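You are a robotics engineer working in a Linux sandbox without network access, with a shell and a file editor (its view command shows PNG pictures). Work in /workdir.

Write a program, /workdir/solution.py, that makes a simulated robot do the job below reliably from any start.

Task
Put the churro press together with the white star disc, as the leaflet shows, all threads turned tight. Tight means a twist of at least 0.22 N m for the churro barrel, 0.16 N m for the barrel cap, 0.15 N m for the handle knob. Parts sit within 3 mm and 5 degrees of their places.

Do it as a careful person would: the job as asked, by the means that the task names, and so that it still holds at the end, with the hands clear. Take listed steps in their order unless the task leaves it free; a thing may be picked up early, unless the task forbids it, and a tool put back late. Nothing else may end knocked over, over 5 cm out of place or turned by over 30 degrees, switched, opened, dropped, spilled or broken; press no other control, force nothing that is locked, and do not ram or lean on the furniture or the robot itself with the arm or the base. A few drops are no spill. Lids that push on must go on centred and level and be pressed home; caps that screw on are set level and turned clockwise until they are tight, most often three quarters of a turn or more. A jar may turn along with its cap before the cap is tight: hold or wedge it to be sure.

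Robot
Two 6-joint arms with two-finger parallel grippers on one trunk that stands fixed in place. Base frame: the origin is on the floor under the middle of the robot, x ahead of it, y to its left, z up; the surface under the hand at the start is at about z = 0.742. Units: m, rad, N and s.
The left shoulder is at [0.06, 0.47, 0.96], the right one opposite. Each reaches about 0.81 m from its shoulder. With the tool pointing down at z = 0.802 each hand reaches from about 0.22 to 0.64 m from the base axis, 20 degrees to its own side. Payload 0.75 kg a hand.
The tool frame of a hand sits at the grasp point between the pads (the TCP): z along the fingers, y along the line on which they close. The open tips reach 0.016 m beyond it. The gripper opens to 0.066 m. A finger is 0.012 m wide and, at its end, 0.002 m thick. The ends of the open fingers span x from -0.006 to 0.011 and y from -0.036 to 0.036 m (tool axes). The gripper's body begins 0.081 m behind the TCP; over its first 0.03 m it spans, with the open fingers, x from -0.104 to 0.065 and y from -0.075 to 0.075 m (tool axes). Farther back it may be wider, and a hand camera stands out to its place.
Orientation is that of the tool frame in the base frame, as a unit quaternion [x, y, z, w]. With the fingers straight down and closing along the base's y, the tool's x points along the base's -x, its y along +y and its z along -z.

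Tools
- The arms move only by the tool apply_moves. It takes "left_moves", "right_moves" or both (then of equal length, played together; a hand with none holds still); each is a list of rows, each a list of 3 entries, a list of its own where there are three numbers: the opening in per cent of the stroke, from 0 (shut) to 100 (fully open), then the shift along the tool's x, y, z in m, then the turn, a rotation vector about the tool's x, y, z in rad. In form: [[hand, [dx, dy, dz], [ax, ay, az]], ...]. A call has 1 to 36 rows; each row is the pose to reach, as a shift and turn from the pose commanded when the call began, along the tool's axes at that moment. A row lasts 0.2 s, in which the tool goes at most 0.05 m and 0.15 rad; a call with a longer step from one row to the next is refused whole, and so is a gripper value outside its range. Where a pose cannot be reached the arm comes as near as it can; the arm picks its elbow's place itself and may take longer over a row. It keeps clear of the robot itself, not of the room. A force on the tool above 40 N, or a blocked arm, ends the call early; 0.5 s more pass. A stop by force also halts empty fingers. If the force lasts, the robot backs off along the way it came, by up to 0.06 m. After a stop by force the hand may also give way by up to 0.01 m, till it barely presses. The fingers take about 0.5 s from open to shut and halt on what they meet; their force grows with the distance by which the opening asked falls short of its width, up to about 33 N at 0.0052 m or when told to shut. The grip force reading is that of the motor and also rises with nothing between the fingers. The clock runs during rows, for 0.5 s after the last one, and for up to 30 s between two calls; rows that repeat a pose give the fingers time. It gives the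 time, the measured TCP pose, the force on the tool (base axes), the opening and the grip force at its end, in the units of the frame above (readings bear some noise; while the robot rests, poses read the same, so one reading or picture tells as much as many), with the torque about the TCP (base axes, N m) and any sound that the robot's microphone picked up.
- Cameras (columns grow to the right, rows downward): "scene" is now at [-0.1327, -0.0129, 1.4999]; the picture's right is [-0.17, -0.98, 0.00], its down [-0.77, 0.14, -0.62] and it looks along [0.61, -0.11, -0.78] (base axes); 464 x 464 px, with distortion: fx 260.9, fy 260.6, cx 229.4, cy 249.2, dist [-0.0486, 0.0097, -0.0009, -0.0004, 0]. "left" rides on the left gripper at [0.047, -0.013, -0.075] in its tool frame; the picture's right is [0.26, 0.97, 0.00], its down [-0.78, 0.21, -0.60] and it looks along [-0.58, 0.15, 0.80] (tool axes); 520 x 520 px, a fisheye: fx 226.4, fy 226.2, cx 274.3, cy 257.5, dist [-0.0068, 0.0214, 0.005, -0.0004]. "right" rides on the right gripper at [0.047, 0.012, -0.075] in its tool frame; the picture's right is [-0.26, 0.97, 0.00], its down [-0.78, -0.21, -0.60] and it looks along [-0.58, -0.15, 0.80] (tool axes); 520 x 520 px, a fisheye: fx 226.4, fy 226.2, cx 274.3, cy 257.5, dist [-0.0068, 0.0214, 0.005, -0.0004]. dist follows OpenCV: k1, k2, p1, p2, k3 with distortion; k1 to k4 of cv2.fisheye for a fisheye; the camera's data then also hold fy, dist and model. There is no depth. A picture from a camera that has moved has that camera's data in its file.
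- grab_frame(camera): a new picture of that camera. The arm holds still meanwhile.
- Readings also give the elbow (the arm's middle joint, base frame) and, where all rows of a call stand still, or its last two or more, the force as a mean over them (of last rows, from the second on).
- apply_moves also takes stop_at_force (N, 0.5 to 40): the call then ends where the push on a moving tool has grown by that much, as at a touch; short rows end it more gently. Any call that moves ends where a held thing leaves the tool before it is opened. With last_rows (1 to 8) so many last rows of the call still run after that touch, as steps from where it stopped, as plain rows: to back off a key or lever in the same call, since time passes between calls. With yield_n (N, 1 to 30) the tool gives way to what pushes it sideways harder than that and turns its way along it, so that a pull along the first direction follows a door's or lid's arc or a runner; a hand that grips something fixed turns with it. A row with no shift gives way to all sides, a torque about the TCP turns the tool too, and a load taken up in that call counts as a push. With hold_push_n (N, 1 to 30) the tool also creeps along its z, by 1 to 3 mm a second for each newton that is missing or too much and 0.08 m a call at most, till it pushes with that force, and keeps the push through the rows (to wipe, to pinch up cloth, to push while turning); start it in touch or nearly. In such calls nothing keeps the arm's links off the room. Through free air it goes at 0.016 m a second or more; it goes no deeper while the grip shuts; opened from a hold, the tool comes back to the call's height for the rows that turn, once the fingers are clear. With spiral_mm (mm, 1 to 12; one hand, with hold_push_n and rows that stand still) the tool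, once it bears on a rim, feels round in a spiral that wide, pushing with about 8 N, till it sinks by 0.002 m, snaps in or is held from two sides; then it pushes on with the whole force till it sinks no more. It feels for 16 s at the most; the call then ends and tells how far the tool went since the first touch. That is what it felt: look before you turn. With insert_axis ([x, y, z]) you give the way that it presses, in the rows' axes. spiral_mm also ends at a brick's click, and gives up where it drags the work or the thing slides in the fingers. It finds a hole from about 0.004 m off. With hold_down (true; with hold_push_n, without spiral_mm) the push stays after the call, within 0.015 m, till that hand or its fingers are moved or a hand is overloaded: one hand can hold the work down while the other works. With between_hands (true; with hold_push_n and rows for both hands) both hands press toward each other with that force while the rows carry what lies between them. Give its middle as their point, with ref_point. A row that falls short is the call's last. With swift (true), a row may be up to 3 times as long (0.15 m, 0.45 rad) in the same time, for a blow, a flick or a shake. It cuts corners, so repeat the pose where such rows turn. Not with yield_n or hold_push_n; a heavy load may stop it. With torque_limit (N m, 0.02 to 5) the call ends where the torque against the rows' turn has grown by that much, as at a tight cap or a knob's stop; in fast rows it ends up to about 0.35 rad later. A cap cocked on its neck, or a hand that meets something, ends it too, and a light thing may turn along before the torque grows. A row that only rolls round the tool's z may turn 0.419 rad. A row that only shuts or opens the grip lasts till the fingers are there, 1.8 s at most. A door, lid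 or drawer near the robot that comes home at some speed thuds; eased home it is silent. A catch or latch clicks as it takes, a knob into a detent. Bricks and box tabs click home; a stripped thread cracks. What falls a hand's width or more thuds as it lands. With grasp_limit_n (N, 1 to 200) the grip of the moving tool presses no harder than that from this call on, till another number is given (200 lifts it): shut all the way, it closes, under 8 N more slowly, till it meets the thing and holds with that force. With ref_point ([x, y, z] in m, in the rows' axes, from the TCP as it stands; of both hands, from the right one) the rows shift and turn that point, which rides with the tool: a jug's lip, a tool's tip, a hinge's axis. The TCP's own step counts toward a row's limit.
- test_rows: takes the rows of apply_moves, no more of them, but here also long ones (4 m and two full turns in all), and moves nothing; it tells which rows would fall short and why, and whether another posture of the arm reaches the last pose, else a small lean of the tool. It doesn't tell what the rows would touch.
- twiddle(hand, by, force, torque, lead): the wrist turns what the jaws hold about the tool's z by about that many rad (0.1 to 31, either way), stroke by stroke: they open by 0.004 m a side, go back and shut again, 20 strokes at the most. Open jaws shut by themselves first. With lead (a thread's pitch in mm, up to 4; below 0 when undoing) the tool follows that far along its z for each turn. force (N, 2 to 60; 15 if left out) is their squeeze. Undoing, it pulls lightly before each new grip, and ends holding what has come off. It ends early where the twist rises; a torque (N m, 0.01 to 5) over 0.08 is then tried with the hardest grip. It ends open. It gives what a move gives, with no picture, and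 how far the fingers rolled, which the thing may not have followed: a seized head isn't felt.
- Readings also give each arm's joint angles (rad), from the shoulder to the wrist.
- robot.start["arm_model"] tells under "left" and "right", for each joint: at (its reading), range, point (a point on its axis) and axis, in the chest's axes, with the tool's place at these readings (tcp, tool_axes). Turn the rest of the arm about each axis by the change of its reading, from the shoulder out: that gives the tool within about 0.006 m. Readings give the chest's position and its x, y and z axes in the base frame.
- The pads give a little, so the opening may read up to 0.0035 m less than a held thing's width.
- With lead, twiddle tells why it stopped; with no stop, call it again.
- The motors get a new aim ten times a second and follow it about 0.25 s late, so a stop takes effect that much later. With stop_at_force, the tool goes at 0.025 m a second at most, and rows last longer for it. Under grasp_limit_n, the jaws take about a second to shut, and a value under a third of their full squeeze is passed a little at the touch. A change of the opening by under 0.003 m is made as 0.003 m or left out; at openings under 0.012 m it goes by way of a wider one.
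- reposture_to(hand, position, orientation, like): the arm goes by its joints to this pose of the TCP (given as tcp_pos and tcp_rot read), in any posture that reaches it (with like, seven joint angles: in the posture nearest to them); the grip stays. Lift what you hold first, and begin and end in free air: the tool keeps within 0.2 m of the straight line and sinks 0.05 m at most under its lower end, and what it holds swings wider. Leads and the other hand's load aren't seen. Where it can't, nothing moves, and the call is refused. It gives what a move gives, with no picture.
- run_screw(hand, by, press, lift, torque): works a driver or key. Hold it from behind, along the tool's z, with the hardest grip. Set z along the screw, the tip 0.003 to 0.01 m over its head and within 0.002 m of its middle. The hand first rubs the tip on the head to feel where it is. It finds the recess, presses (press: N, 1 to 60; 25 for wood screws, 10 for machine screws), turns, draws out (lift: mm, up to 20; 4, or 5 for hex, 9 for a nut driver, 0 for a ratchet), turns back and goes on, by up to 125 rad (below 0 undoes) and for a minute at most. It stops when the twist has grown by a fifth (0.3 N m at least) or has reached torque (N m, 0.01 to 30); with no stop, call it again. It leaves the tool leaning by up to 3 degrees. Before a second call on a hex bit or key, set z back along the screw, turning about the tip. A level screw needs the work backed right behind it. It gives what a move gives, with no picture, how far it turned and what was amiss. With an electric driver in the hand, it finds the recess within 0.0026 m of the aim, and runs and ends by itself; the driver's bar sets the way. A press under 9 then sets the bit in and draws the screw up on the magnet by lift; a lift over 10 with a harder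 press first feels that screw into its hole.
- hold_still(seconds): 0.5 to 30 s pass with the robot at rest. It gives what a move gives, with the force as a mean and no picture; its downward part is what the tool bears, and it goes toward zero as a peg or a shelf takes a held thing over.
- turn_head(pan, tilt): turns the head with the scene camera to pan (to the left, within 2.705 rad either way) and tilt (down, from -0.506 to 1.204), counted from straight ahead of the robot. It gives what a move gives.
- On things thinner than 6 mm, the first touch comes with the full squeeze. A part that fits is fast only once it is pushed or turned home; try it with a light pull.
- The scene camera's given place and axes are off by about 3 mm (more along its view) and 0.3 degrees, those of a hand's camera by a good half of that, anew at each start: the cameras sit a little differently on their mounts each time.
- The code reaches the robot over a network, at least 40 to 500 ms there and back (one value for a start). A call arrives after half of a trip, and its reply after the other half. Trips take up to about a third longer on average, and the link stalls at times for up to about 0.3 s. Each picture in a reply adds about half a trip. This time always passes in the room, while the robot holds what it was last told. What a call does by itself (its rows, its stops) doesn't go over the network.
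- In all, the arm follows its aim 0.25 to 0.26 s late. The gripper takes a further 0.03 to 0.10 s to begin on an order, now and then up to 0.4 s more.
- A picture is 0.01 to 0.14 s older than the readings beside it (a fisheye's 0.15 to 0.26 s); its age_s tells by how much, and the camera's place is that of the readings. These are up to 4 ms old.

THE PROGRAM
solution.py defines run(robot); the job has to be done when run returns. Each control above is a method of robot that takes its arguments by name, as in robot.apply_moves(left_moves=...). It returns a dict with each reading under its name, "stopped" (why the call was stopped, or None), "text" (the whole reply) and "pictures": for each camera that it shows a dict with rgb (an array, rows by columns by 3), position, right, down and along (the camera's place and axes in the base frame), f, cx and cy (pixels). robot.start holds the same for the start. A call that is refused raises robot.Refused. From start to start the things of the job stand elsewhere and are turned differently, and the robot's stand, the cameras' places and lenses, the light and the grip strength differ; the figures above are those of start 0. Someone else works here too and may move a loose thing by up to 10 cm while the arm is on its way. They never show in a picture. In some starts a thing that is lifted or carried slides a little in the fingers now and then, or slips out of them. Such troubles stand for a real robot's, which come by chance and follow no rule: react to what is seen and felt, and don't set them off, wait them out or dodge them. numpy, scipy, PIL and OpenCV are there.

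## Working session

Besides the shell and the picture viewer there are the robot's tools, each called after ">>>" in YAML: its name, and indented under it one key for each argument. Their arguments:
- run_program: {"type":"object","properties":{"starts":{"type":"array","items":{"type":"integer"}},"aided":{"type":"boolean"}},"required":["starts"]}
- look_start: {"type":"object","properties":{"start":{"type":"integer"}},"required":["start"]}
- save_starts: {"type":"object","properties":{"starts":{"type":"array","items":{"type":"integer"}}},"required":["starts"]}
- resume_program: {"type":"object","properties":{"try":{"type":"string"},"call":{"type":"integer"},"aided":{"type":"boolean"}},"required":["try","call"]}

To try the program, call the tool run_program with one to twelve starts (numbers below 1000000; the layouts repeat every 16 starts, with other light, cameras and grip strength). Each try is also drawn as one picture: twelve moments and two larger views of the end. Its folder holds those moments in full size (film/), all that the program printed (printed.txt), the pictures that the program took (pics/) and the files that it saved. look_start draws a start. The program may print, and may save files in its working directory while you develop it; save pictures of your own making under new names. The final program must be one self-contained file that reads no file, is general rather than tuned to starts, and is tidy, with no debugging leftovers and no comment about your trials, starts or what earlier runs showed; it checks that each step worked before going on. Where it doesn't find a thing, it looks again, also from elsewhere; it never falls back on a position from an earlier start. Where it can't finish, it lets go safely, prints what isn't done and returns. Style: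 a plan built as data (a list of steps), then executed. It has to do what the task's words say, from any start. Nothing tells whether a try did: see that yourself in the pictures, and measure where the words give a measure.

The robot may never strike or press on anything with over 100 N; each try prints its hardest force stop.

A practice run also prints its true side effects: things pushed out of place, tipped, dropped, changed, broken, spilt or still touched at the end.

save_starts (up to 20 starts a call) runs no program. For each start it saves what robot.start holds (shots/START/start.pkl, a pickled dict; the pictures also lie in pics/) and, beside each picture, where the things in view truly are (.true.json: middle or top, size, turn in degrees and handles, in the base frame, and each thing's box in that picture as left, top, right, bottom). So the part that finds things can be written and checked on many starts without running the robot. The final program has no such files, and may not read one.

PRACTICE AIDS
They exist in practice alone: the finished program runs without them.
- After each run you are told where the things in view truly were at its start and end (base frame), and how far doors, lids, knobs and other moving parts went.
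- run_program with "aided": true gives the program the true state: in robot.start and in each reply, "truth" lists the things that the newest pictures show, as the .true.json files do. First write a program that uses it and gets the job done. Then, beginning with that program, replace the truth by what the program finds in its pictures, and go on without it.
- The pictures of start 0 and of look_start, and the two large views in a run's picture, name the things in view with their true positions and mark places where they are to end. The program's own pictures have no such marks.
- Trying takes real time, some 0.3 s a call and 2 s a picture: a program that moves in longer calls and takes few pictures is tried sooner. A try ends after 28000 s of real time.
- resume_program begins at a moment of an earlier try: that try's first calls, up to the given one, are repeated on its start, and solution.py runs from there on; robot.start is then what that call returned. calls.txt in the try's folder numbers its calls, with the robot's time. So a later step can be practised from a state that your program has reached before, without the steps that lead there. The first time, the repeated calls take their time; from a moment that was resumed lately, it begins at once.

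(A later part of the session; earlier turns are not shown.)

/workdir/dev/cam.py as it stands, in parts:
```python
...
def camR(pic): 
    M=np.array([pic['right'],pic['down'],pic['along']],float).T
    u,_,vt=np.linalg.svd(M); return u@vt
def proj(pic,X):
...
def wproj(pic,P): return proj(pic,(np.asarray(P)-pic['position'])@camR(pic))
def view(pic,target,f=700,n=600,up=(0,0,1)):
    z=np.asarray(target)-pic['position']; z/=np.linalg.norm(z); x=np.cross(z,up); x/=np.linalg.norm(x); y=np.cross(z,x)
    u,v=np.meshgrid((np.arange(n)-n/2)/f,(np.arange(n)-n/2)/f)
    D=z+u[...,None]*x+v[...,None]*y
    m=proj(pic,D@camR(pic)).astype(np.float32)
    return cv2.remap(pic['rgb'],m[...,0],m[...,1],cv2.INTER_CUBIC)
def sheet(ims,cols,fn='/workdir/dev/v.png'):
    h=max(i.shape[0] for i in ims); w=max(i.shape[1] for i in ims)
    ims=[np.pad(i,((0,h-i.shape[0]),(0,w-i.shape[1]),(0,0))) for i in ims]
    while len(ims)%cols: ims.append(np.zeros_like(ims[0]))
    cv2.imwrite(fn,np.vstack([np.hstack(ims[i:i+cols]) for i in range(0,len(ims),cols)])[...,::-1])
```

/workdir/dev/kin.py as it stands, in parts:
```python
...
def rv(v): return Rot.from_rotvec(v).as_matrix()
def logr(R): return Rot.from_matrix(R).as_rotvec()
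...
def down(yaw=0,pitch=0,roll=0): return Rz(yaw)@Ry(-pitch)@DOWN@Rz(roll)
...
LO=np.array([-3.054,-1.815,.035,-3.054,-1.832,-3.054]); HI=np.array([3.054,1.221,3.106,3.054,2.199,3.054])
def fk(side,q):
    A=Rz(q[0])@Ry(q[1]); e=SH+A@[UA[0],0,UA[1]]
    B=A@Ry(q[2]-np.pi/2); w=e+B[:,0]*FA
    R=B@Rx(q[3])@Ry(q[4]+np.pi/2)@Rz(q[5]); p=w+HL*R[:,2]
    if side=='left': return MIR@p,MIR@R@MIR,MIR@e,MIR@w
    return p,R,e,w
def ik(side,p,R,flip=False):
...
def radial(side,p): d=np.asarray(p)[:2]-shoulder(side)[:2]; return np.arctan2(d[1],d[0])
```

View /workdir/dev/v.png

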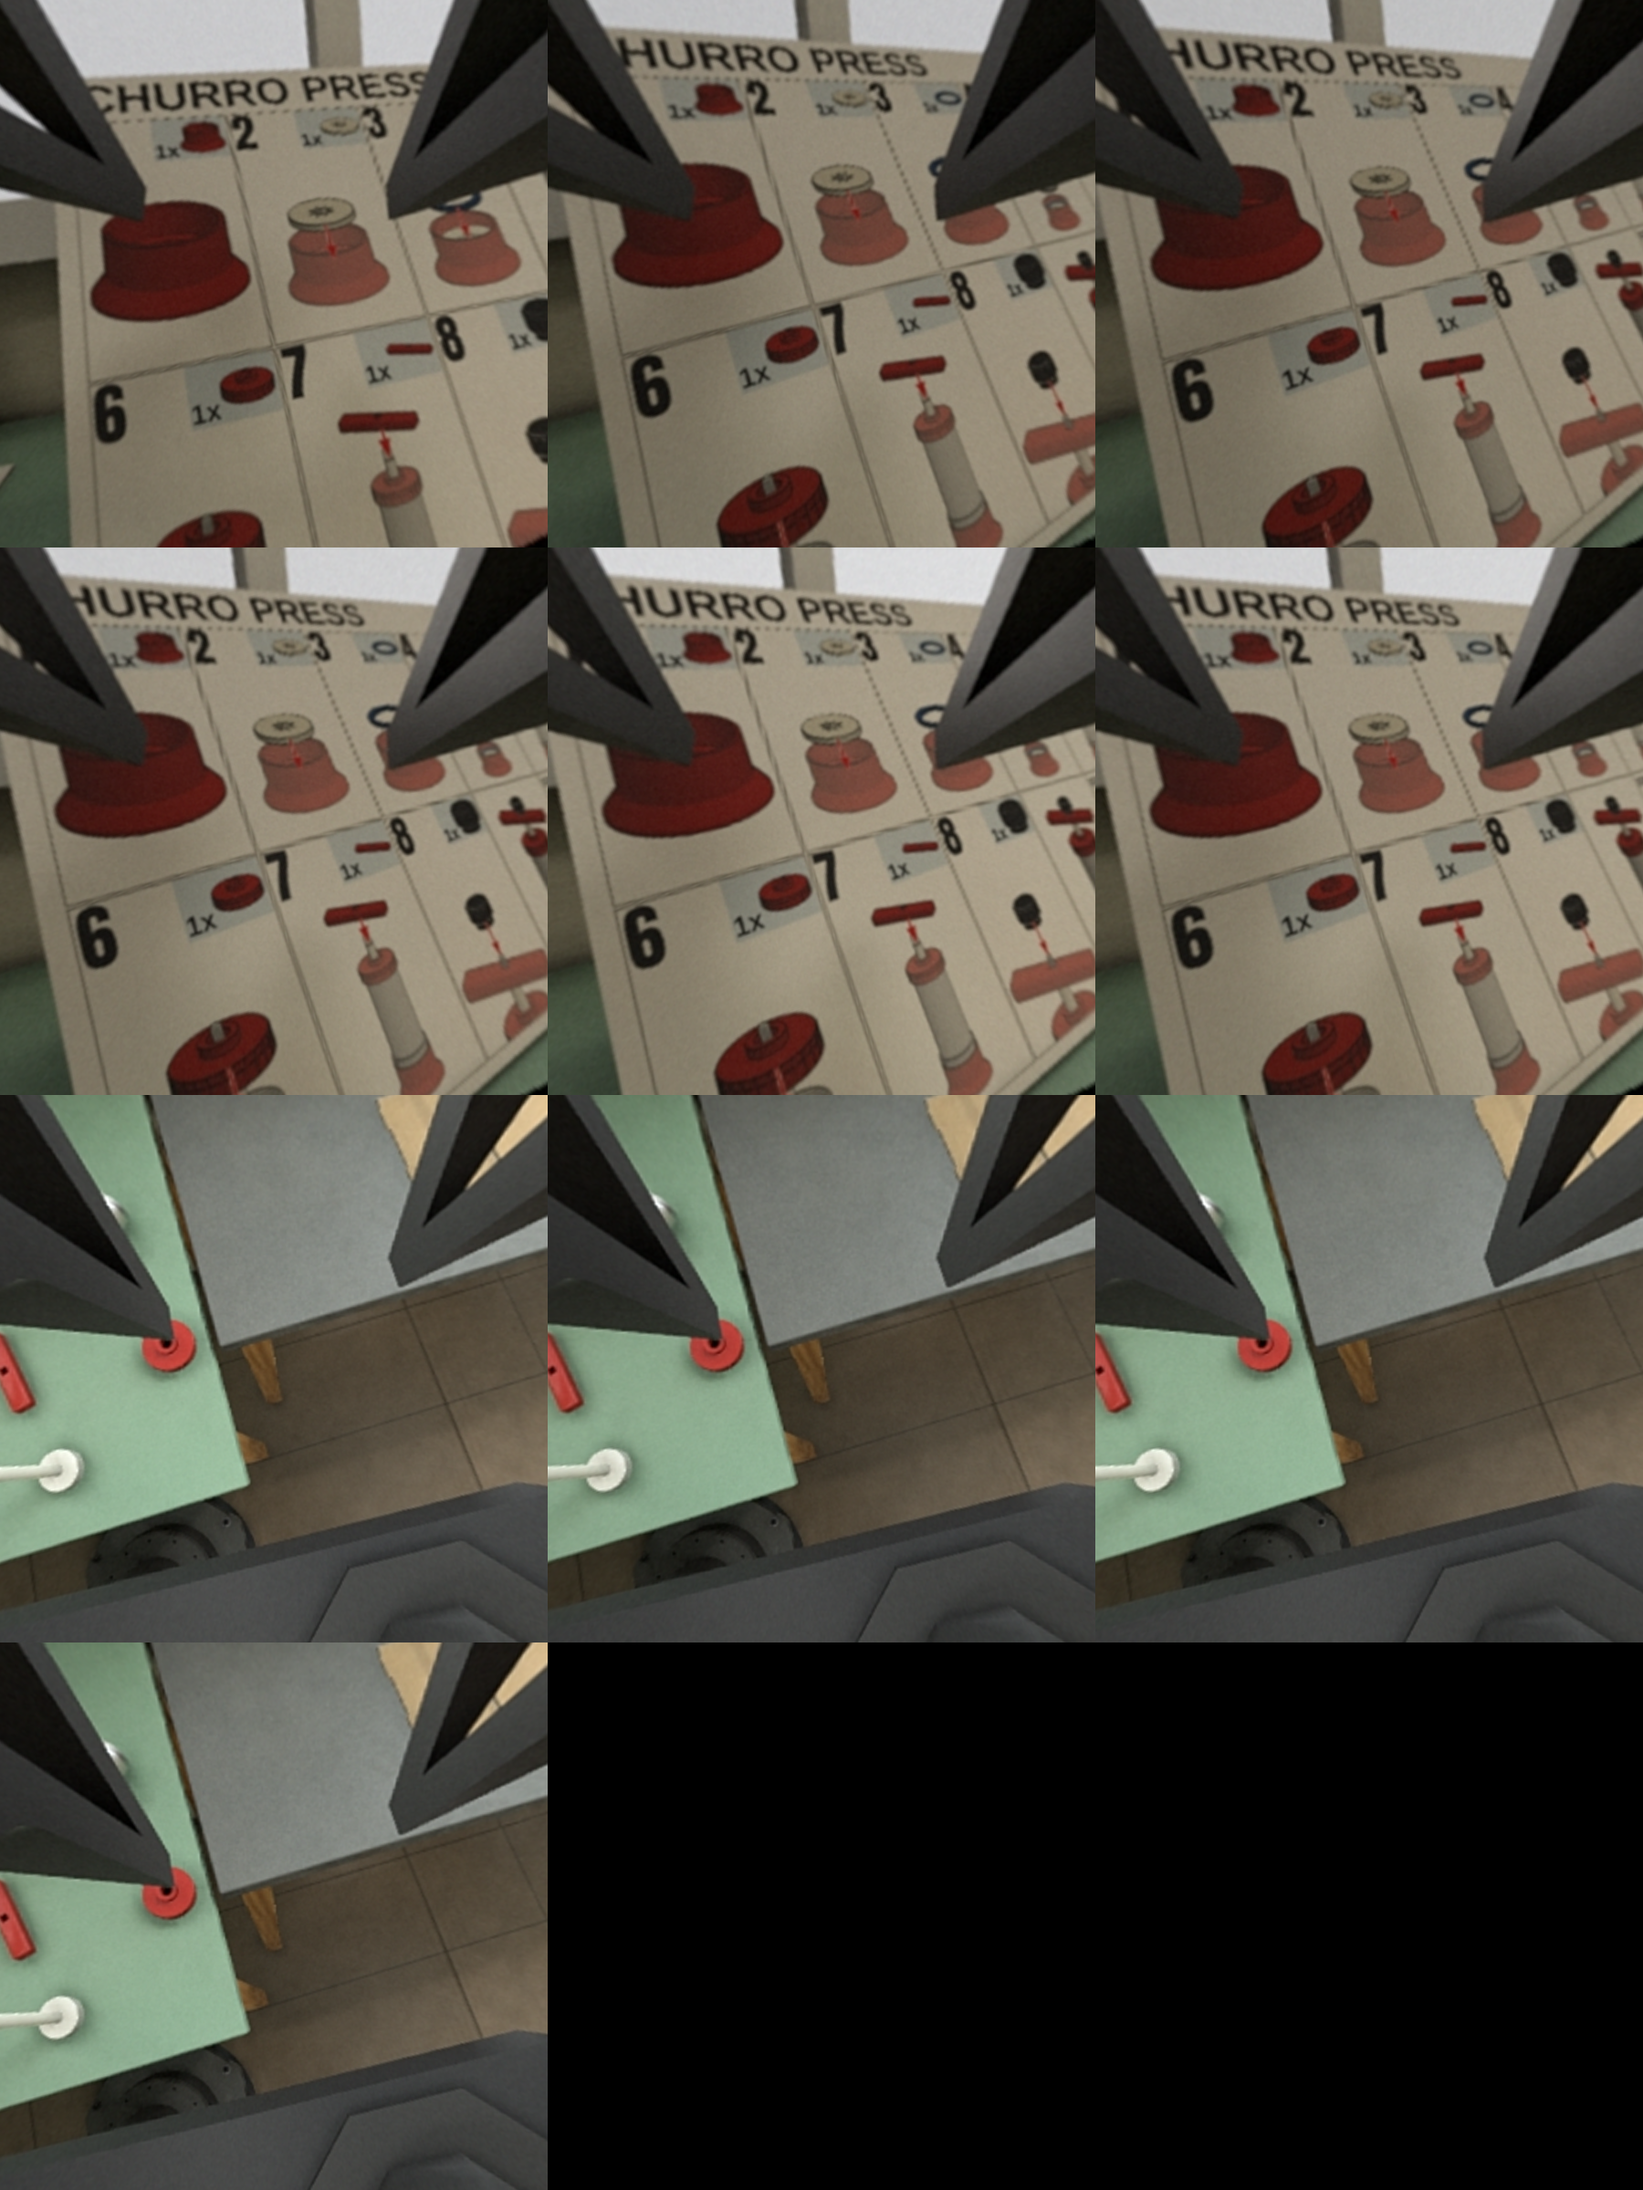

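```bash
cd /workdir/dev; cat > t.py <<'E'
from kin import *; from cam import *
L=pickle.load(open('../runs/004_start11/log.pkl','rb'))
sheet([L[i]['pic']['rgb'][:400,40:500] for i in (12,14,17,21,25,27,29,31,34)],3)
E
python3 t.py
```

```text
(no output)
```

View /workdir/dev/v.png

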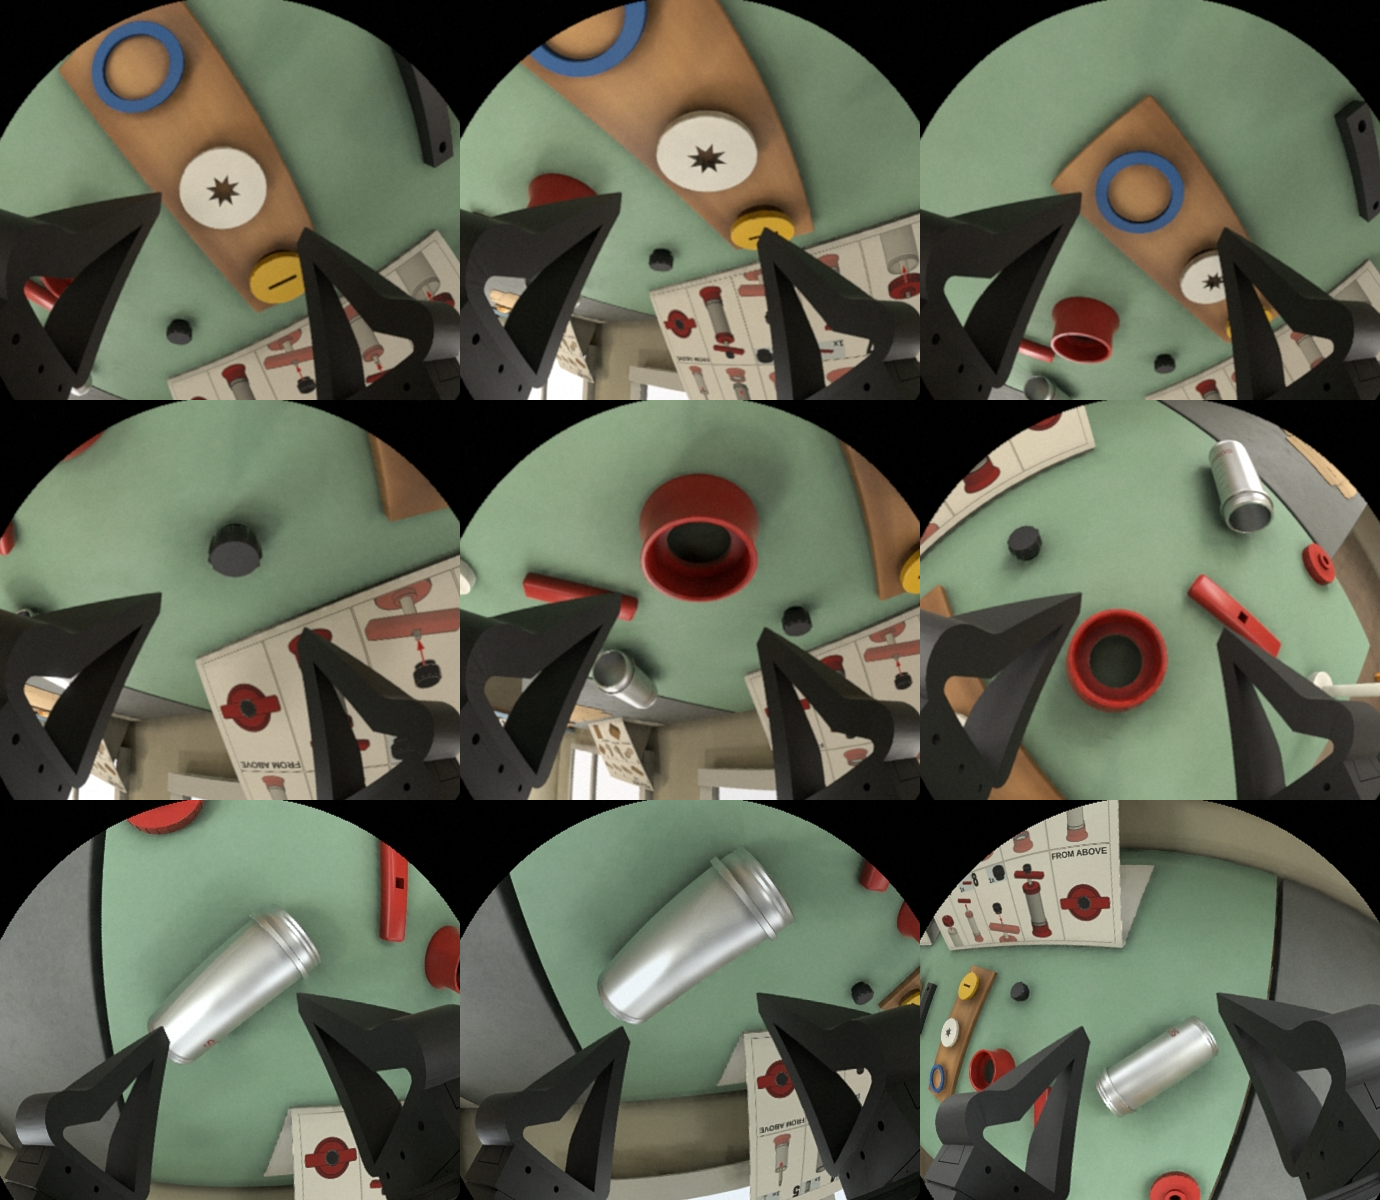

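```bash
cd /workdir/dev; cat > t.py <<'E'
from kin import *; from cam import *
L=pickle.load(open('../runs/004_start11/log.pkl','rb'))
ims=[]
for i in (12,14,25,27):
    l=L[i]; S=2; im=cv2.resize(l['pic']['rgb'],None,fx=S,fy=S,interpolation=cv2.INTER_CUBIC)
    for t in l['truth']:
        if t['name'] in('star disc','sealing ring','ribbon disc','churro press foot','handle knob','barrel cap','plunger'):
            a=np.linspace(0,6.283,40)
            for z in t['foot_top_z'][:1] if t['name'] in('churro press foot','plunger') else t['foot_top_z'][1:]:
                P=np.c_[t['centre'][0]+t['size'][0]/2*np.cos(a),t['centre'][1]+t['size'][0]/2*np.sin(a),a*0+z]
                for u in wproj(l['pic'],P): cv2.circle(im,tuple(((u+.5)*S-.5).round().astype(int)),1,(255,0,255),-1)
    ims.append(im[:700,150:950])
sheet(ims,2)
E
python3 t.py
```

```text
(no output)
```

View /workdir/dev/v.png

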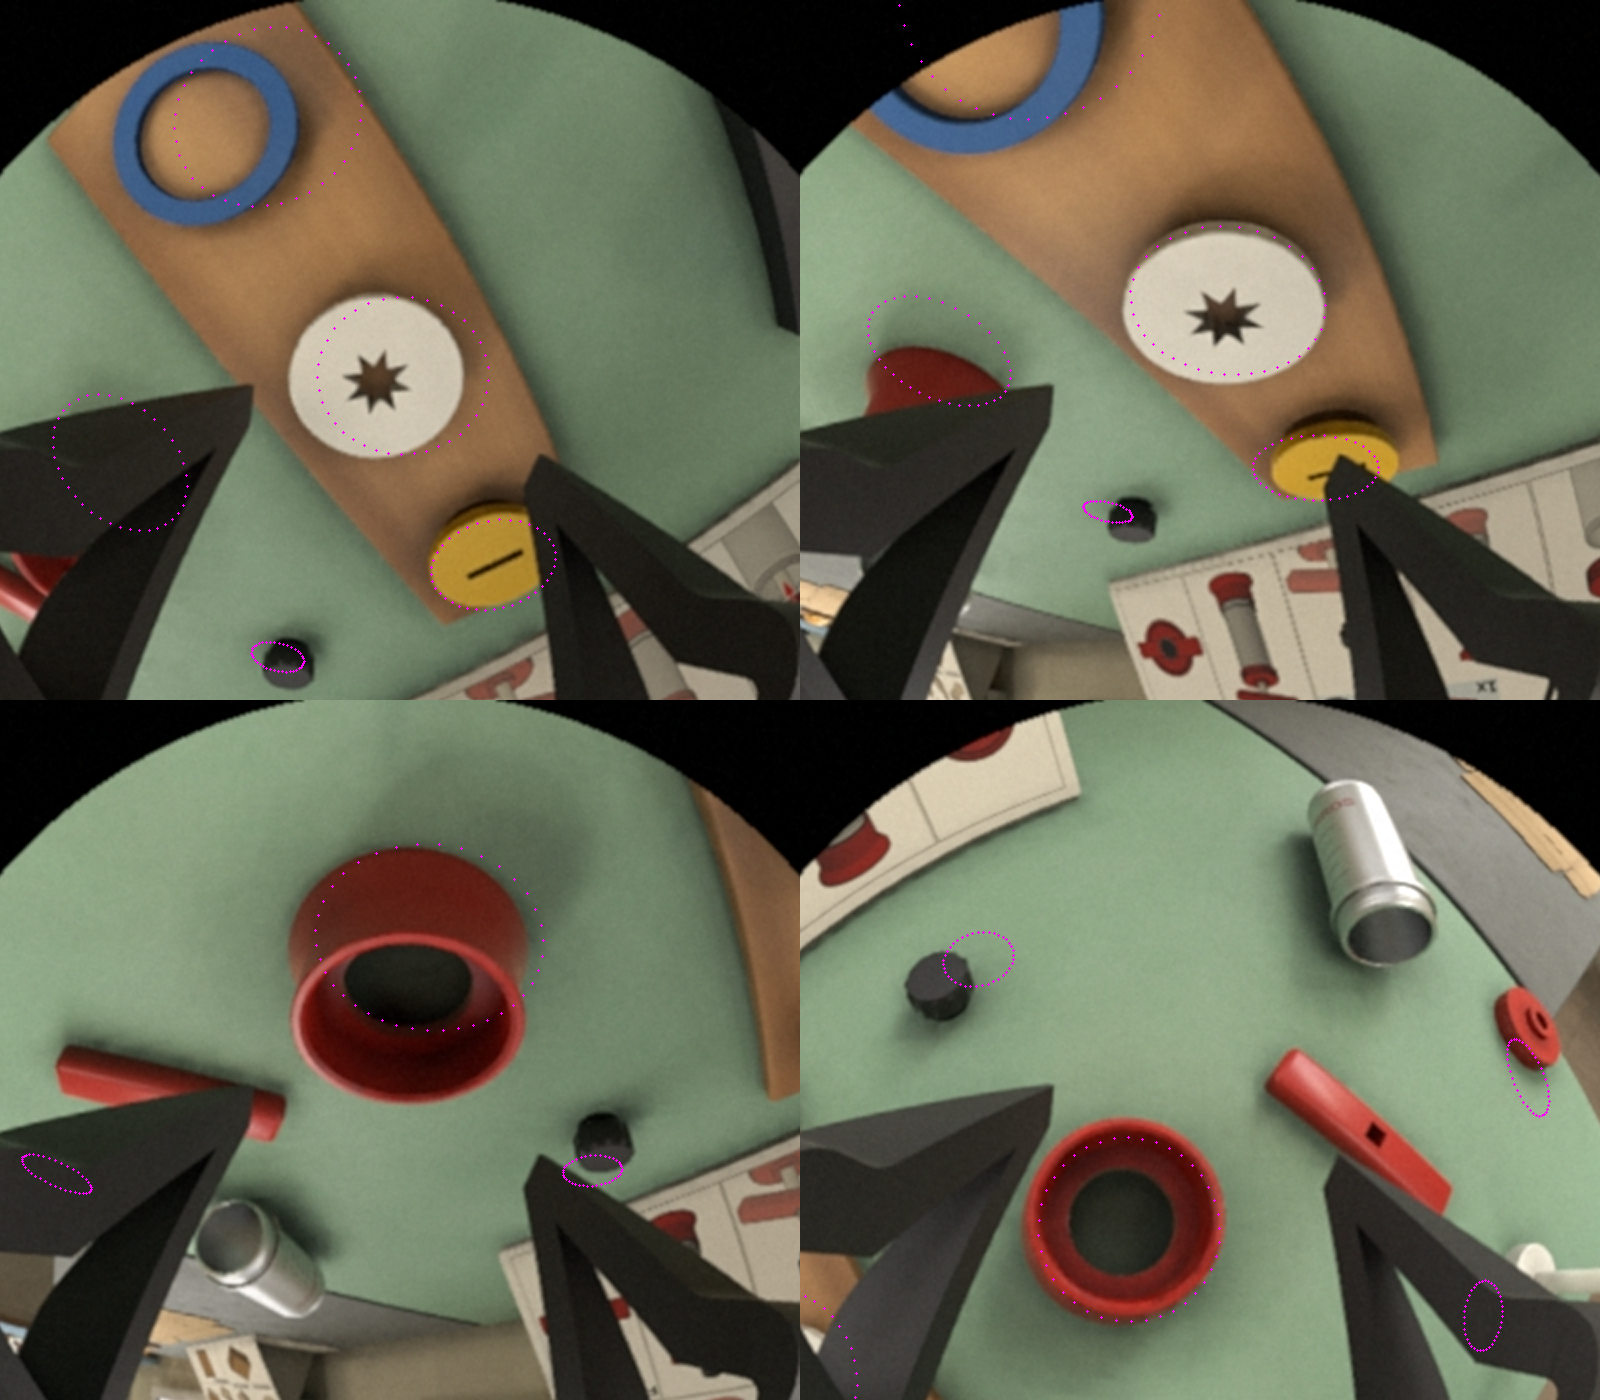

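```bash
cd /workdir/dev; cat > fitdev.py <<'E'
from kin import *; from cam import *
from scipy.optimize import least_squares
from scipy.ndimage import map_coordinates, gaussian_filter1d
def outline(prof,c,n=72,creases=()):
    """prof: closed CCW polygon in (r,z). returns records (kind,k,theta,frac), points, tangents, outward, inner flag"""
    V=np.array(prof,float); E=np.roll(V,-1,0)-V; N=np.c_[E[:,1],-E[:,0]]; N/=np.linalg.norm(N,axis=1)[:,None]
    cr=np.hypot(c[0],c[1]); a0=np.arctan2(c[1],c[0]); rec=[]
    for k,(r,z) in enumerate(V):
        if r>0:
            m=max(12,int(n*r/.025)); th=np.arange(m)*2*np.pi/m
            f=[N[j,0]*(cr*np.cos(th)-r)+N[j,1]*(c[2]-z)>0 for j in (k-1,k)]
            convex=E[k-1,0]*E[k,1]-E[k-1,1]*E[k,0]>0
            b=N[k-1]+N[k]
            for t in th[((f[0]^f[1])&convex)|(f[0]&f[1]&(k in creases))]: rec.append((0,k,t+a0,0,b[0],b[1]))
        if abs(N[k,0])>1e-6 and (r>0 or V[(k+1)%len(V),0]>0) and N[k,0]>0:
            cs=(r-N[k,1]*(c[2]-z)/N[k,0])/max(cr,1e-9); m=int(np.linalg.norm(E[k])/.002)
            if abs(cs)<1:
                for sg in (1,-1):
                    for i in range(m): rec.append((1,k,a0+sg*np.arccos(cs),(i+.5)/m,N[k,0],N[k,1]))
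    rec=np.array(rec); P=points(prof,rec); k=rec[:,1].astype(int); co,si=np.cos(rec[:,2]),np.sin(rec[:,2])
    T=np.where(rec[:,:1]==0,np.c_[-si,co,0*co],np.c_[E[k,0]*co,E[k,0]*si,E[k,1]]/np.linalg.norm(E[k],axis=1)[:,None])
    O=np.c_[rec[:,4]*co,rec[:,4]*si,rec[:,5]]
    fr,bh=hits(prof,c,P+O*1e-4)
    return rec[~fr],P[~fr],T[~fr],O[~fr],bh[~fr]
def hits(prof,c,P):
    V=np.array(prof,float); W=np.roll(V,-1,0); D=P-c; fr=np.zeros(len(P),bool); bh=fr.copy()
    with np.errstate(all='ignore'):
      for (r0,z0),(r1,z1) in zip(V,W):
        if r0==0 and r1==0: continue
        if abs(z1-z0)<1e-6:
            t=(z0-c[2])/D[:,2]; r=np.hypot(c[0]+t*D[:,0],c[1]+t*D[:,1]); ts=[(t,(r-r0)*(r-r1)<=0)]
        else:
            m=(r1-r0)/(z1-z0); a=r0+m*(c[2]-z0); b=m*D[:,2]
            A=D[:,0]**2+D[:,1]**2-b*b; B=D[:,:2]@c[:2]-a*b; C=c[0]**2+c[1]**2-a*a; s=np.sqrt(B*B-A*C)
            ts=[(t,(c[2]+t*D[:,2]-z0)*(c[2]+t*D[:,2]-z1)<=0) for t in ((-B+s)/A,(-B-s)/A)]
        for t,ok in ts: fr|=ok&(t>0)&(t<1); bh|=ok&(t>1)
    return fr,bh
def points(prof,rec):
    V=np.array(prof,float); k=rec[:,1].astype(int); Q=V[k]+(np.roll(V,-1,0)[k]-V[k])*rec[:,3:4]
    return np.c_[Q[:,0]*np.cos(rec[:,2]),Q[:,0]*np.sin(rec[:,2]),Q[:,1]]
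def classes(rgb):
    I=rgb.astype(np.float32)+4; r,g,b=I[...,0],I[...,1],I[...,2]; s=r+g+b; ramp=lambda x,a,b:np.clip((x-a)/(b-a),0,1)
    mx=I.max(-1); mn=I.min(-1)
    return dict(red=ramp((r-g-1.5*np.abs(g-b))/s,0.02,.14),blue=ramp((b-r)/s,0,.15),yellow=ramp((g-b)/s,.17,.28),
      white=ramp(mn/mx,.7,.82)*ramp(mn,70,110)*ramp((r-g)/s,-.03,-.005),dark=ramp(-mx,-110,-80)*ramp((r-g)/s,-.05,-.015)*ramp(mn/mx,.6,.8),
      green=ramp((g-r)/s,.015,.05),steel=ramp((r-g)/s,-.06,-.02)*ramp(mn/mx,.6,.8))
def measure(pic,X,T,O,inner,cls,w,coarse):
    u=proj(pic,X); t=proj(pic,X+1e-4*T)-u; n=np.c_[t[:,1],-t[:,0]]; n/=np.linalg.norm(n,axis=1)[:,None]
    n*=np.sign(((proj(pic,X+1e-4*O)-u)*n).sum(1))[:,None]
    s=np.arange(-w-3,w+3.01,.5); M=(u[:,None]+s[None,:,None]*n[:,None]).astype(np.float32)
    if 'cl' not in pic: pic['cl']=classes(cv2.GaussianBlur(pic['rgb'],(0,0),.6)); pic['fl']=pic['rgb'].astype(np.float32)
    C=cv2.remap(pic['cl'][cls],M[...,0],M[...,1],cv2.INTER_LINEAR)
    I=sum(cv2.remap(pic['fl'],M[...,0]+np.float32(d*n[:,1:2]),M[...,1]-np.float32(d*n[:,:1]),cv2.INTER_CUBIC) for d in (-1,0,1))/3
    G=np.linalg.norm(gaussian_filter1d(I,1.2,axis=1,order=1),axis=2)*2
    K=np.zeros_like(G); K[:,6:-6]=C[:,2:-10]-C[:,10:-2]; K[inner,6:-6]=0 if coarse else 1
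    pk=(G>=np.roll(G,1,1))&(G>np.roll(G,-1,1))
    S=pk*np.clip(K-.3,0,.4)*np.minimum(G,40)*(G>5)*np.exp(-.5*(s/w)**2)
    j=S.argmax(1); i=np.arange(len(j)); ok=(S[i,j]>0)&(np.hypot(u[:,0]-pic['cx'],u[:,1]-pic['cy'])<250); j=np.clip(j,1,len(s)-2)
    a,b,c=G[i,j-1],G[i,j],G[i,j+1]; d=s[j]+.5*np.clip(.5*(a-c)/(a-2*b+c-1e-9),-1,1)
    return u+d[:,None]*n,n,ok
MOUNT={'left':np.array([.047,-.013,-.075]),'right':np.array([.047,.012,-.075])}
def tool(l): s=l['side']; return np.array(l['state'][s+'_tcp_pos']),Rot.from_quat(l['state'][s+'_tcp_rot']).as_matrix()
def campose(l,x):
    p,R=tool(l); D=rv(x[:3]); return p+D@(l['pic']['position']-p)+x[3:6],D@camR(l['pic'])
def fitcam(l,bodies,x=None,sched=((16,1),(12,1),(8,1),(5,1),(3,0),(2,0),(2,0))):
    """bodies: list of (prof,cls,pos,R,creases)"""
    pic=l['pic']; x=np.zeros(6) if x is None else x
    for w,coarse in sched:
        c,C=campose(l,x); obs=[]
        for bi,(prof,cls,pos,R,cre) in enumerate(bodies):
            rec,P,T,O,inner=outline(prof,R.T@(c-pos),creases=cre); P=P@R.T+pos
            m,n,ok=measure(pic,(P-c)@C,T@R.T@C,O@R.T@C,inner,cls,w,coarse); obs.append((bi,rec[ok],P[ok],m[ok],n[ok],P))
        P,m,n=(np.vstack([o[k] for o in obs]) for k in (2,3,4))
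        def f(x): c,C=campose(l,x); return np.r_[((proj(pic,(P-c)@C)-m)*n).sum(1),x[:3]/.1*.3,x[3:]/.015*.3]
        r=least_squares(f,x,loss='cauchy',f_scale=max(.3,w/6),x_scale=.01); x=r.x
    return x,obs,r.fun[:-6]
def seed(l,bodies):
    pic=l['pic']; cl=classes(pic['rgb']); best=[]; rng=np.random.default_rng(0)
    Ps=[];
    for prof,cls,pos,R,cre in bodies:
        rec,P,T,O,inner=outline(prof,R.T@(pic['position']-pos),n=24); P=P[~inner]; O=O[~inner]; T=T[~inner]
        v=np.cross(T,P-R.T@(pic['position']-pos)); v/=np.linalg.norm(v,axis=1)[:,None]; v*=np.sign((v*O).sum(1))[:,None]
        Ps.append((cv2.GaussianBlur(cl[cls],(0,0),3),(P-.003*v)@R.T+pos,(P+.005*v)@R.T+pos))
    def sc(x):
        c,C=campose(l,x); s=0
        for im,A,B in Ps:
            for Q,sg in ((A,1),(B,-.7)): u=proj(pic,(Q-c)@C).round().astype(int).clip(0,519); s+=sg*im[u[:,1],u[:,0]].sum()
        return s
    mu=np.zeros(6); Cv=np.diag(np.r_[.04,.04,.08,.005,.005,.005]**2)
    for it in range(8):
        X=rng.multivariate_normal(mu,Cv,200); S=np.array([sc(x) for x in X]); B=X[np.argsort(-S)[:25]]; Cv=(B-mu).T@(B-mu)/25; mu=B.mean(0)
    return mu
def draw(l,x,obs,S=2):
    im=cv2.resize(l['pic']['rgb'],None,fx=S,fy=S,interpolation=cv2.INTER_CUBIC); c,C=campose(l,x)
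    for o in obs:
        for u in proj(l['pic'],(o[5]-c)@C): cv2.circle(im,tuple(((u+.5)*S-.5).round().astype(int)),1,(0,255,255),-1)
    return im
def mm(*v): return np.array(v,float).reshape(-1,2)/1e3
E
cat > t.py <<'E'
from fitdev import *
np.set_printoptions(suppress=True,linewidth=200)
L=pickle.load(open('../runs/004_start11/log.pkl','rb'))
M={'star disc':(mm(0,0,25,0,25,6,0,6),'white',(2,)),'ribbon disc':(mm(0,0,25,0,25,6,0,6),'yellow',(2,)),'sealing ring':(mm(18.5,0,25,0,25,4,18.5,4),'blue',()),
'churro press foot':(mm(0,0,35.5,0,35.5,2,29,12,29,36,0,36),'red',()),'handle knob':(mm(0,0,13,0,13,19,0,19),'dark',()),'barrel cap':(mm(0,0,29,0,29,15,0,15),'red',())}
T={}
for l in L: T.update({t['name']:t for t in l['truth']})
B=[(p,c,np.r_[T[n]['centre'][:2],T[n]['foot_top_z'][0]],np.eye(3),cr) for n,(p,c,cr) in M.items()]
for i in range(11,28):
    l=L[i]; x,obs,r=fitcam(l,B,seed(l,B),sched=((8,1),(5,1),(3,0),(2,0))); p,R=tool(l); q=np.delete(l['state'][l['side']+'_joint angles'],2)
    qt=ik(l['side'],p+x[3:],rv(x[:3])@R)
    print(i,len(r),round(np.median(abs(r)),2),'tool',np.degrees(R.T@x[:3]).round(1),(x[3:]*1e3).round(1),'q',q.round(2),'dq',None if qt is None else np.degrees(qt-ik(l['side'],p,R)).round(1))
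E
time python3 t.py
```

```text
11 391 0.28 tool [-3.6  1.3  4.6] [ 4.1  4.1 -2.6] q [ 0.72  0.68  1.11 -0.01  1.34  0.  ] dq [ 0.8  1.2 -1.5 -3.8  1.5 -3.1]
12 323 0.45 tool [-3.4  1.2  5.5] [ 3.5  3.2 -3.6] q [ 0.72  0.8   1.17 -0.01  1.15  0.  ] dq [ 0.8  1.2 -1.6 -3.7  1.5 -3.3]
13 411 0.27 tool [-2.1  1.7  7.4] [ 1.3 -3.3 -5.1] q [ 0.72  0.43  1.67 -0.02  0.55  0.01] dq [ 1.2  1.6 -2.1 -5.   2.2 -2.1]
14 298 0.46 tool [-1.1  1.3  7.6] [-0.3 -3.9 -5.7] q [ 0.72  0.57  1.72 -0.02  0.34  0.01] dq [ 1.   1.3 -1.6 -4.7  1.6 -2.4]
15 500 0.31 tool [ 0.3 -1.2  8.4] [ -4.9 -11.8  -4.9] q [ 0.72  0.37  1.92 -0.27  0.05 -2.64] dq [ 1.8  1.3 -1.8 -9.5  2.1  2.4]
16 445 0.32 tool [-2.7  1.3  5.6] [ 6.5  5.1 -0.6] q [ 0.84  0.48  1.48 -0.02  1.17  0.  ] dq [ 0.2  0.9 -1.3 -3.   1.6 -4.3]
17 375 0.34 tool [-2.8  1.3  6.2] [ 4.1  3.5 -1.3] q [ 0.84  0.61  1.56 -0.02  0.96  0.01] dq [ 0.5  0.9 -1.2 -3.4  1.7 -3.8]
18 485 0.35 tool [-0.7  1.2  7.1] [ 1.9 -0.2 -3.5] q [ 0.84  0.26  1.95 -0.03  0.44  0.02] dq [ 0.2  1.  -1.1 -1.9  1.3 -5.2]
19 355 0.42 tool [-0.6  1.3  7.9] [-1.7 -3.1 -4.5] q [ 0.83  0.43  2.   -0.05  0.19  0.04] dq [ 0.9  1.  -1.2 -4.8  1.6 -2.4]
20 147 0.29 tool [-3.5  3.2  5.5] [ -2.8   5.9 -19.4] q [ 0.76  1.14  0.33 -0.01  1.17 -0.01] dq [ 1.   3.9 -4.9 -4.3  4.1 -3.1]
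21 30 0.08 tool [-2.9 12.4  2.5] [ 12.4  -7.7 -11.3] q [ 0.76  1.18  0.51 -0.01  0.93 -0.01] dq None
22 456 0.37 tool [ 1.3 -0.9  7.4] [ -4.8 -10.8  -6.5] q [ 0.76  0.87  1.04 -0.03  0.45 -2.88] dq [ 1.6  2.  -3.1 -4.6  2.4 -2.2]
23 296 0.32 tool [ 0.6 -2.3  7.3] [ -4.5 -12.   -8.5] q [ 0.76  0.98  1.06 -0.04  0.28 -2.87] dq [ 1.3  2.8 -5.2 -2.5  4.8 -4.1]
24 262 0.21 tool [-2.3  0.4  6.9] [ 0.3  0.5 -5.3] q [ 0.9   0.68  1.2  -0.03  0.77  0.  ] dq [ 0.8  0.5  0.1 -3.9 -0.2 -3.3]
25 205 0.26 tool [-1.5  0.9  7.2] [-0.3 -1.6 -4.8] q [ 0.9   0.77  1.28 -0.03  0.57  0.01] dq [ 0.7  1.  -1.2 -3.3  1.1 -3.8]
26 428 0.34 tool [ 1.  -1.   7.6] [-6.1 -9.3 -6.6] q [ 0.91  0.57  1.52 -0.06  0.25 -2.86] dq [ 1.6  1.5 -1.9 -6.8  1.8  0.1]
27 355 0.27 tool [ 0.1 -0.8  8. ] [ -9.  -10.9  -6.7] q [ 0.9   0.7   1.56 -0.12  0.06 -2.8 ] dq [  1.7   1.3  -1.6 -14.4   1.3   7.5]
real	0m10.354s
user	0m10.155s
sys	0m0.331s
```

```bash
cd /workdir; cat > dev/arm1.py <<'E'
class Arm:
    def __init__(s,robot,side):
        s.r=robot; s.side=side; s.last=robot.start
        s.cp,s.cR=s.pose(); s.g=100
        s.cR=down()
        s.last=robot.reposture_to(hand=side,position=list(s.cp),orientation=[0,1,0,0],like=s.last[side+'_joint angles'])
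    def pose(s):
        return np.array(s.last[s.side+'_tcp_pos']),Rot.from_quat(s.last[s.side+'_tcp_rot']).as_matrix()
    def play(s,poses,**kw):
        for k in range(0,len(poses),36):
            rows=[[s.g,list(s.cR.T@(p-s.cp)),list(logr(s.cR.T@R))] for p,R in poses[k:k+36]]
            s.last=s.r.apply_moves(**{s.side+'_moves':rows},**kw); s.cp,s.cR=poses[k:k+36][-1]
        q,Q=s.pose()
        if np.linalg.norm(q-s.cp)>.03 or s.last['stopped']: print('off',s.last['stopped'],q,s.cp); s.cp,s.cR=q,Q
        LOG.append(dict(tag='move',side=s.side,state={k:v for k,v in s.last.items() if k not in('pictures',)},cmd=(s.cp,s.cR)))
        return s.last
    def go(s,p,R=None,g=None,hold=1,**kw):
        R=s.cR if R is None else R; s.g=s.g if g is None else g
        q=ik(s.side,p,R)
        if q is None or (q<LO).any() or (q>HI).any() or abs(q[3])>2: print('unreachable',np.round(p,3)); return None
        q0=ik(s.side,s.cp,s.cR); n=1
        while True:
            P=[fk(s.side,q0+(q-q0)*i/n)[:2] for i in range(n+1)]
            if all(np.linalg.norm(a[0]-b[0])<.04 and np.linalg.norm(logr(a[1].T@b[1]))<.13 for a,b in zip(P,P[1:])): break
            n+=1
        return s.play(P[1:]+P[-1:]*hold,**kw)
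LOG=[]
def shot(a,tag,cam=None):
    cam=cam or a.side
    r=a.r.grab_frame(camera=cam)
    LOG.append(dict(tag=tag,cam=cam,side=a.side,pic=r['pictures'][cam],truth=r.get('truth'),state={k:v for k,v in a.last.items() if k not in('pictures','text')},cmd=(a.cp,a.cR)))
    return r
E
cat dev/kin.py dev/arm1.py > solution.py; cat >> solution.py <<'E'
def run(robot):
  try:
    L=Arm(robot,'left'); R=Arm(robot,'right'); a=R
    T={t['name']:t for t in robot.start['truth']}
    def upd(r): T.update({t['name']:t for t in r['truth']})
    L.go([.3,.45,1.05],down())
    for p,yw,pt in (([.58,-.10,.96],.3,.9),([.58,-.06,.90],.4,.7),([.60,-.02,.93],.5,.85)):
        if a.go(p,down(yw,pt)): upd(shot(a,'leaf'))
    a.go([.45,-.2,1.0],down(.6))
    for nm,views in (('plunger',((0,0,.02),(.4,0,.02),(.7,0,.015),(.2,2.0,.02))),('barrel cap',((0,0,.03),(.45,0,.02),(0,-2,.03),(0,0,-.001))),('handle knob',((0,0,.025),(.45,0,.015),(0,0,.001))),('churro press foot',((.2,0,.025),(.6,0,.02),(.4,-2.5,.025))),('churro barrel',((.6,0,.03),(.6,-2.6,.03),(.75,0,.01)))):
        for pitch,roll,h in views:
            c=np.array(T[nm]['centre']); c[2]=T[nm]['foot_top_z'][1]
            Rt=down(radial(a.side,c),pitch,roll)
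            if a.go(c+[0,0,.06],Rt) is None: continue
            if a.go(c+[0,0,h],Rt) is None: continue
            upd(shot(a,nm))
            a.go(c+[0,0,.06],Rt)
        if nm=='plunger': a.go([.4,-.2,1.0],down(.6))
    c=np.array(T['barrel cap']['centre'])+[0,0,.05]; Rt=down(radial(a.side,c))
    a.go(c+[0,0,.07],Rt); a.go(c,Rt); rng=np.random.default_rng(0)
    for i in range(24):
        a.go(c+rng.normal(0,.006,3),Rt@rv(rng.normal(0,.03,3))); shot(a,'small')
    a.go(c,Rt); q=ik('right',c,Rt)
    for j in range(6):
        for v in list(range(1,6))+list(range(4,-6,-1))+list(range(-4,1)):
            a.go(*fk('right',q+np.eye(6)[j]*v*(.003 if j<3 else .006))[:2]); LOG[-1]['tag']='joint%d'%j
  finally:
    pickle.dump(LOG,open('log.pkl','wb'))
E
```

```text
(no output)
```

>>> run_program:
  starts: [0]
  aided: true

```text
start 0: the program ran to its end; ended at 279 s after 250 calls; force stops 0; side effects: none; picture: runs/005_start0/film.png
truly, at the start (base frame, m): churro press foot middle [0.578, -0.172, 0.76], turned 139.0 degrees; star disc middle [0.415, 0.167, 0.763], turned 88.0 degrees; sealing ring middle [0.33, 0.17, 0.762], turned 88.0 degrees; plunger middle [0.397, -0.033, 0.828], turned 10.0 degrees; cross handle middle [0.485, 0.036, 0.749], turned 152.0 degrees; churro barrel middle [0.71, -0.286, 0.769], turned 114.0 degrees; barrel cap middle [0.404, -0.182, 0.752], turned 12.0 degrees; handle knob middle [0.483, -0.167, 0.752], turned -68.0 degrees; disc board middle [0.415, 0.167, 0.751], turned -92.0 degrees; ribbon disc middle [0.5, 0.163, 0.763], turned 88.0 degrees; clamp bar middle [0.546, 0.285, 0.749], turned -92.0 degrees; hoof yoke middle [0.558, 0.36, 0.778], turned -92.0 degrees
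truly, at the end (base frame, m): churro press foot middle [0.578, -0.172, 0.76], turned 139.0 degrees; star disc middle [0.415, 0.167, 0.763], turned 88.0 degrees; sealing ring middle [0.33, 0.17, 0.762], turned 88.0 degrees; plunger middle [0.397, -0.033, 0.828], turned 10.0 degrees; cross handle middle [0.485, 0.036, 0.749], turned 152.0 degrees; churro barrel middle [0.71, -0.286, 0.769], turned 114.0 degrees; barrel cap middle [0.404, -0.182, 0.752], turned 12.0 degrees; handle knob middle [0.483, -0.167, 0.752], turned -68.0 degrees; wooden post middle [0.397, 0.473, 0.756], turned -92.0 degrees; disc board middle [0.415, 0.167, 0.751], turned -92.0 degrees; ribbon disc middle [0.5, 0.163, 0.763], turned 88.0 degrees; wooden brace middle [0.4, 0.673, 0.751], turned -92.0 degrees; hoof yoke middle [0.558, 0.36, 0.778], turned -92.0 degrees; clamp bar middle [0.546, 0.285, 0.749], turned -92.0 degrees; ham stand board middle [0.567, 0.61, 0.767], turned -92.0 degrees
truly, parts that move: brown pizza box inner wall turns from 90 (shut) to 0 (open) degrees: 0 at the start, 0 to 0 on the way, 0 at the end
off None [ 0.5712 -0.1762  0.8068] [ 0.578 -0.172  0.838]
```

```bash
cd /workdir/dev; cat > t.py <<'E'
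from fitdev import *
np.set_printoptions(suppress=True,linewidth=200)
L=pickle.load(open('../runs/005_start0/log.pkl','rb'))
for j in (0,1,2,3,4,5):
    o=[]
    for l in L:
        if l['tag']=='joint%d'%j:
            p,R=tool(l); o.append((ik('right',*l['cmd'])[j],ik('right',p,R)[j]))
    o=np.array(o); print(j,'cmd ',((o[:,0]-o[-1,0])*1e3).round(0)); print(j,'read',((o[:,1]-o[-1,0])*1e3).round(0))
for l in L:
    if l['tag']=='move':
        t=[x for x in l['state']['text'].split('\n') if 'reach' in x or 'sound' in x or 'short' in x]
        if t: print(t)
S=[l for l in L if 'pic' in l]
print([(i,l['tag']) for i,l in enumerate(S)][:22])
sheet([view(l['pic'],tool(l)[0]+tool(l)[1][:,2]*.1,f=420,n=640) for l in S[:3]],3)
E
python3 t.py; tail -3 ../runs/005_start0/calls.txt
```

```text
0 cmd  [  3.   6.   9.  12.  15.  12.   9.   6.   3.   0.  -3.  -6.  -9. -12. -15. -12.  -9.  -6.  -3.   0.]
0 read [  1.   2.   5.   7.  11.  11.  10.   8.   5.   3.  -2.  -5.  -6.  -9. -14. -14. -12.  -7.  -6.  -2.]
1 cmd  [  3.   6.   9.  12.  15.  12.   9.   6.   3.   0.  -3.  -6.  -9. -12. -15. -12.  -9.  -6.  -3.   0.]
1 read [-30. -29. -30. -30. -30. -29. -29. -29. -28. -28. -29. -29. -29. -29. -32. -32. -31. -31. -31. -32.]
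2 cmd  [  3.   6.   9.  12.  15.  12.   9.   6.   3.   0.  -3.  -6.  -9. -12. -15. -12.  -9.  -6.  -3.   0.]
2 read [ 3.  3.  5. 12. 12. 11. 11. 13. 11.  5.  4.  4.  1. -6. -5. -5. -5. -5. -2. -4.]
3 cmd  [  6.  12.  18.  24.  30.  24.  18.  12.   6.   0.  -6. -12. -18. -24. -30. -24. -18. -12.  -6.   0.]
3 read [-11.   0.   3.   3.  11.  11.  12.   5.   5. -10. -10. -26. -26. -25. -42. -42. -29. -29. -22. -16.]
4 cmd  [  6.  12.  18.  24.  30.  24.  18.  12.   6.   0.  -6. -12. -18. -24. -30. -24. -18. -12.  -6.   0.]
4 read [  4.   5.  11.  16.  29.  26.  19.  19.   9.   9.  -2.   1.  -9. -16. -23. -26. -18. -18. -12.  -4.]
5 cmd  [  6.  12.  18.  24.  30.  24.  18.  12.   6.   0.  -6. -12. -18. -24. -30. -24. -18. -12.  -6.   0.]
5 read [  7.  17.  25.  25.  31.  31.  29.  24.  20.   9.   9.  -4.  -4.  -8. -17. -17.  -8.  -8.   0.   6.]
[(0, 'leaf'), (1, 'leaf'), (2, 'leaf'), (3, 'plunger'), (4, 'plunger'), (5, 'plunger'), (6, 'plunger'), (7, 'barrel cap'), (8, 'barrel cap'), (9, 'barrel cap'), (10, 'barrel cap'), (11, 'handle knob'), (12, 'handle knob'), (13, 'handle knob'), (14, 'churro press foot'), (15, 'churro press foot'), (16, 'churro press foot'), (17, 'churro barrel'), (18, 'churro barrel'), (19, 'churro barrel'), (20, 'small'), (21, 'small')]
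248 276.3 s apply_moves
249 277.4 s apply_moves
250 278.5 s apply_moves
```

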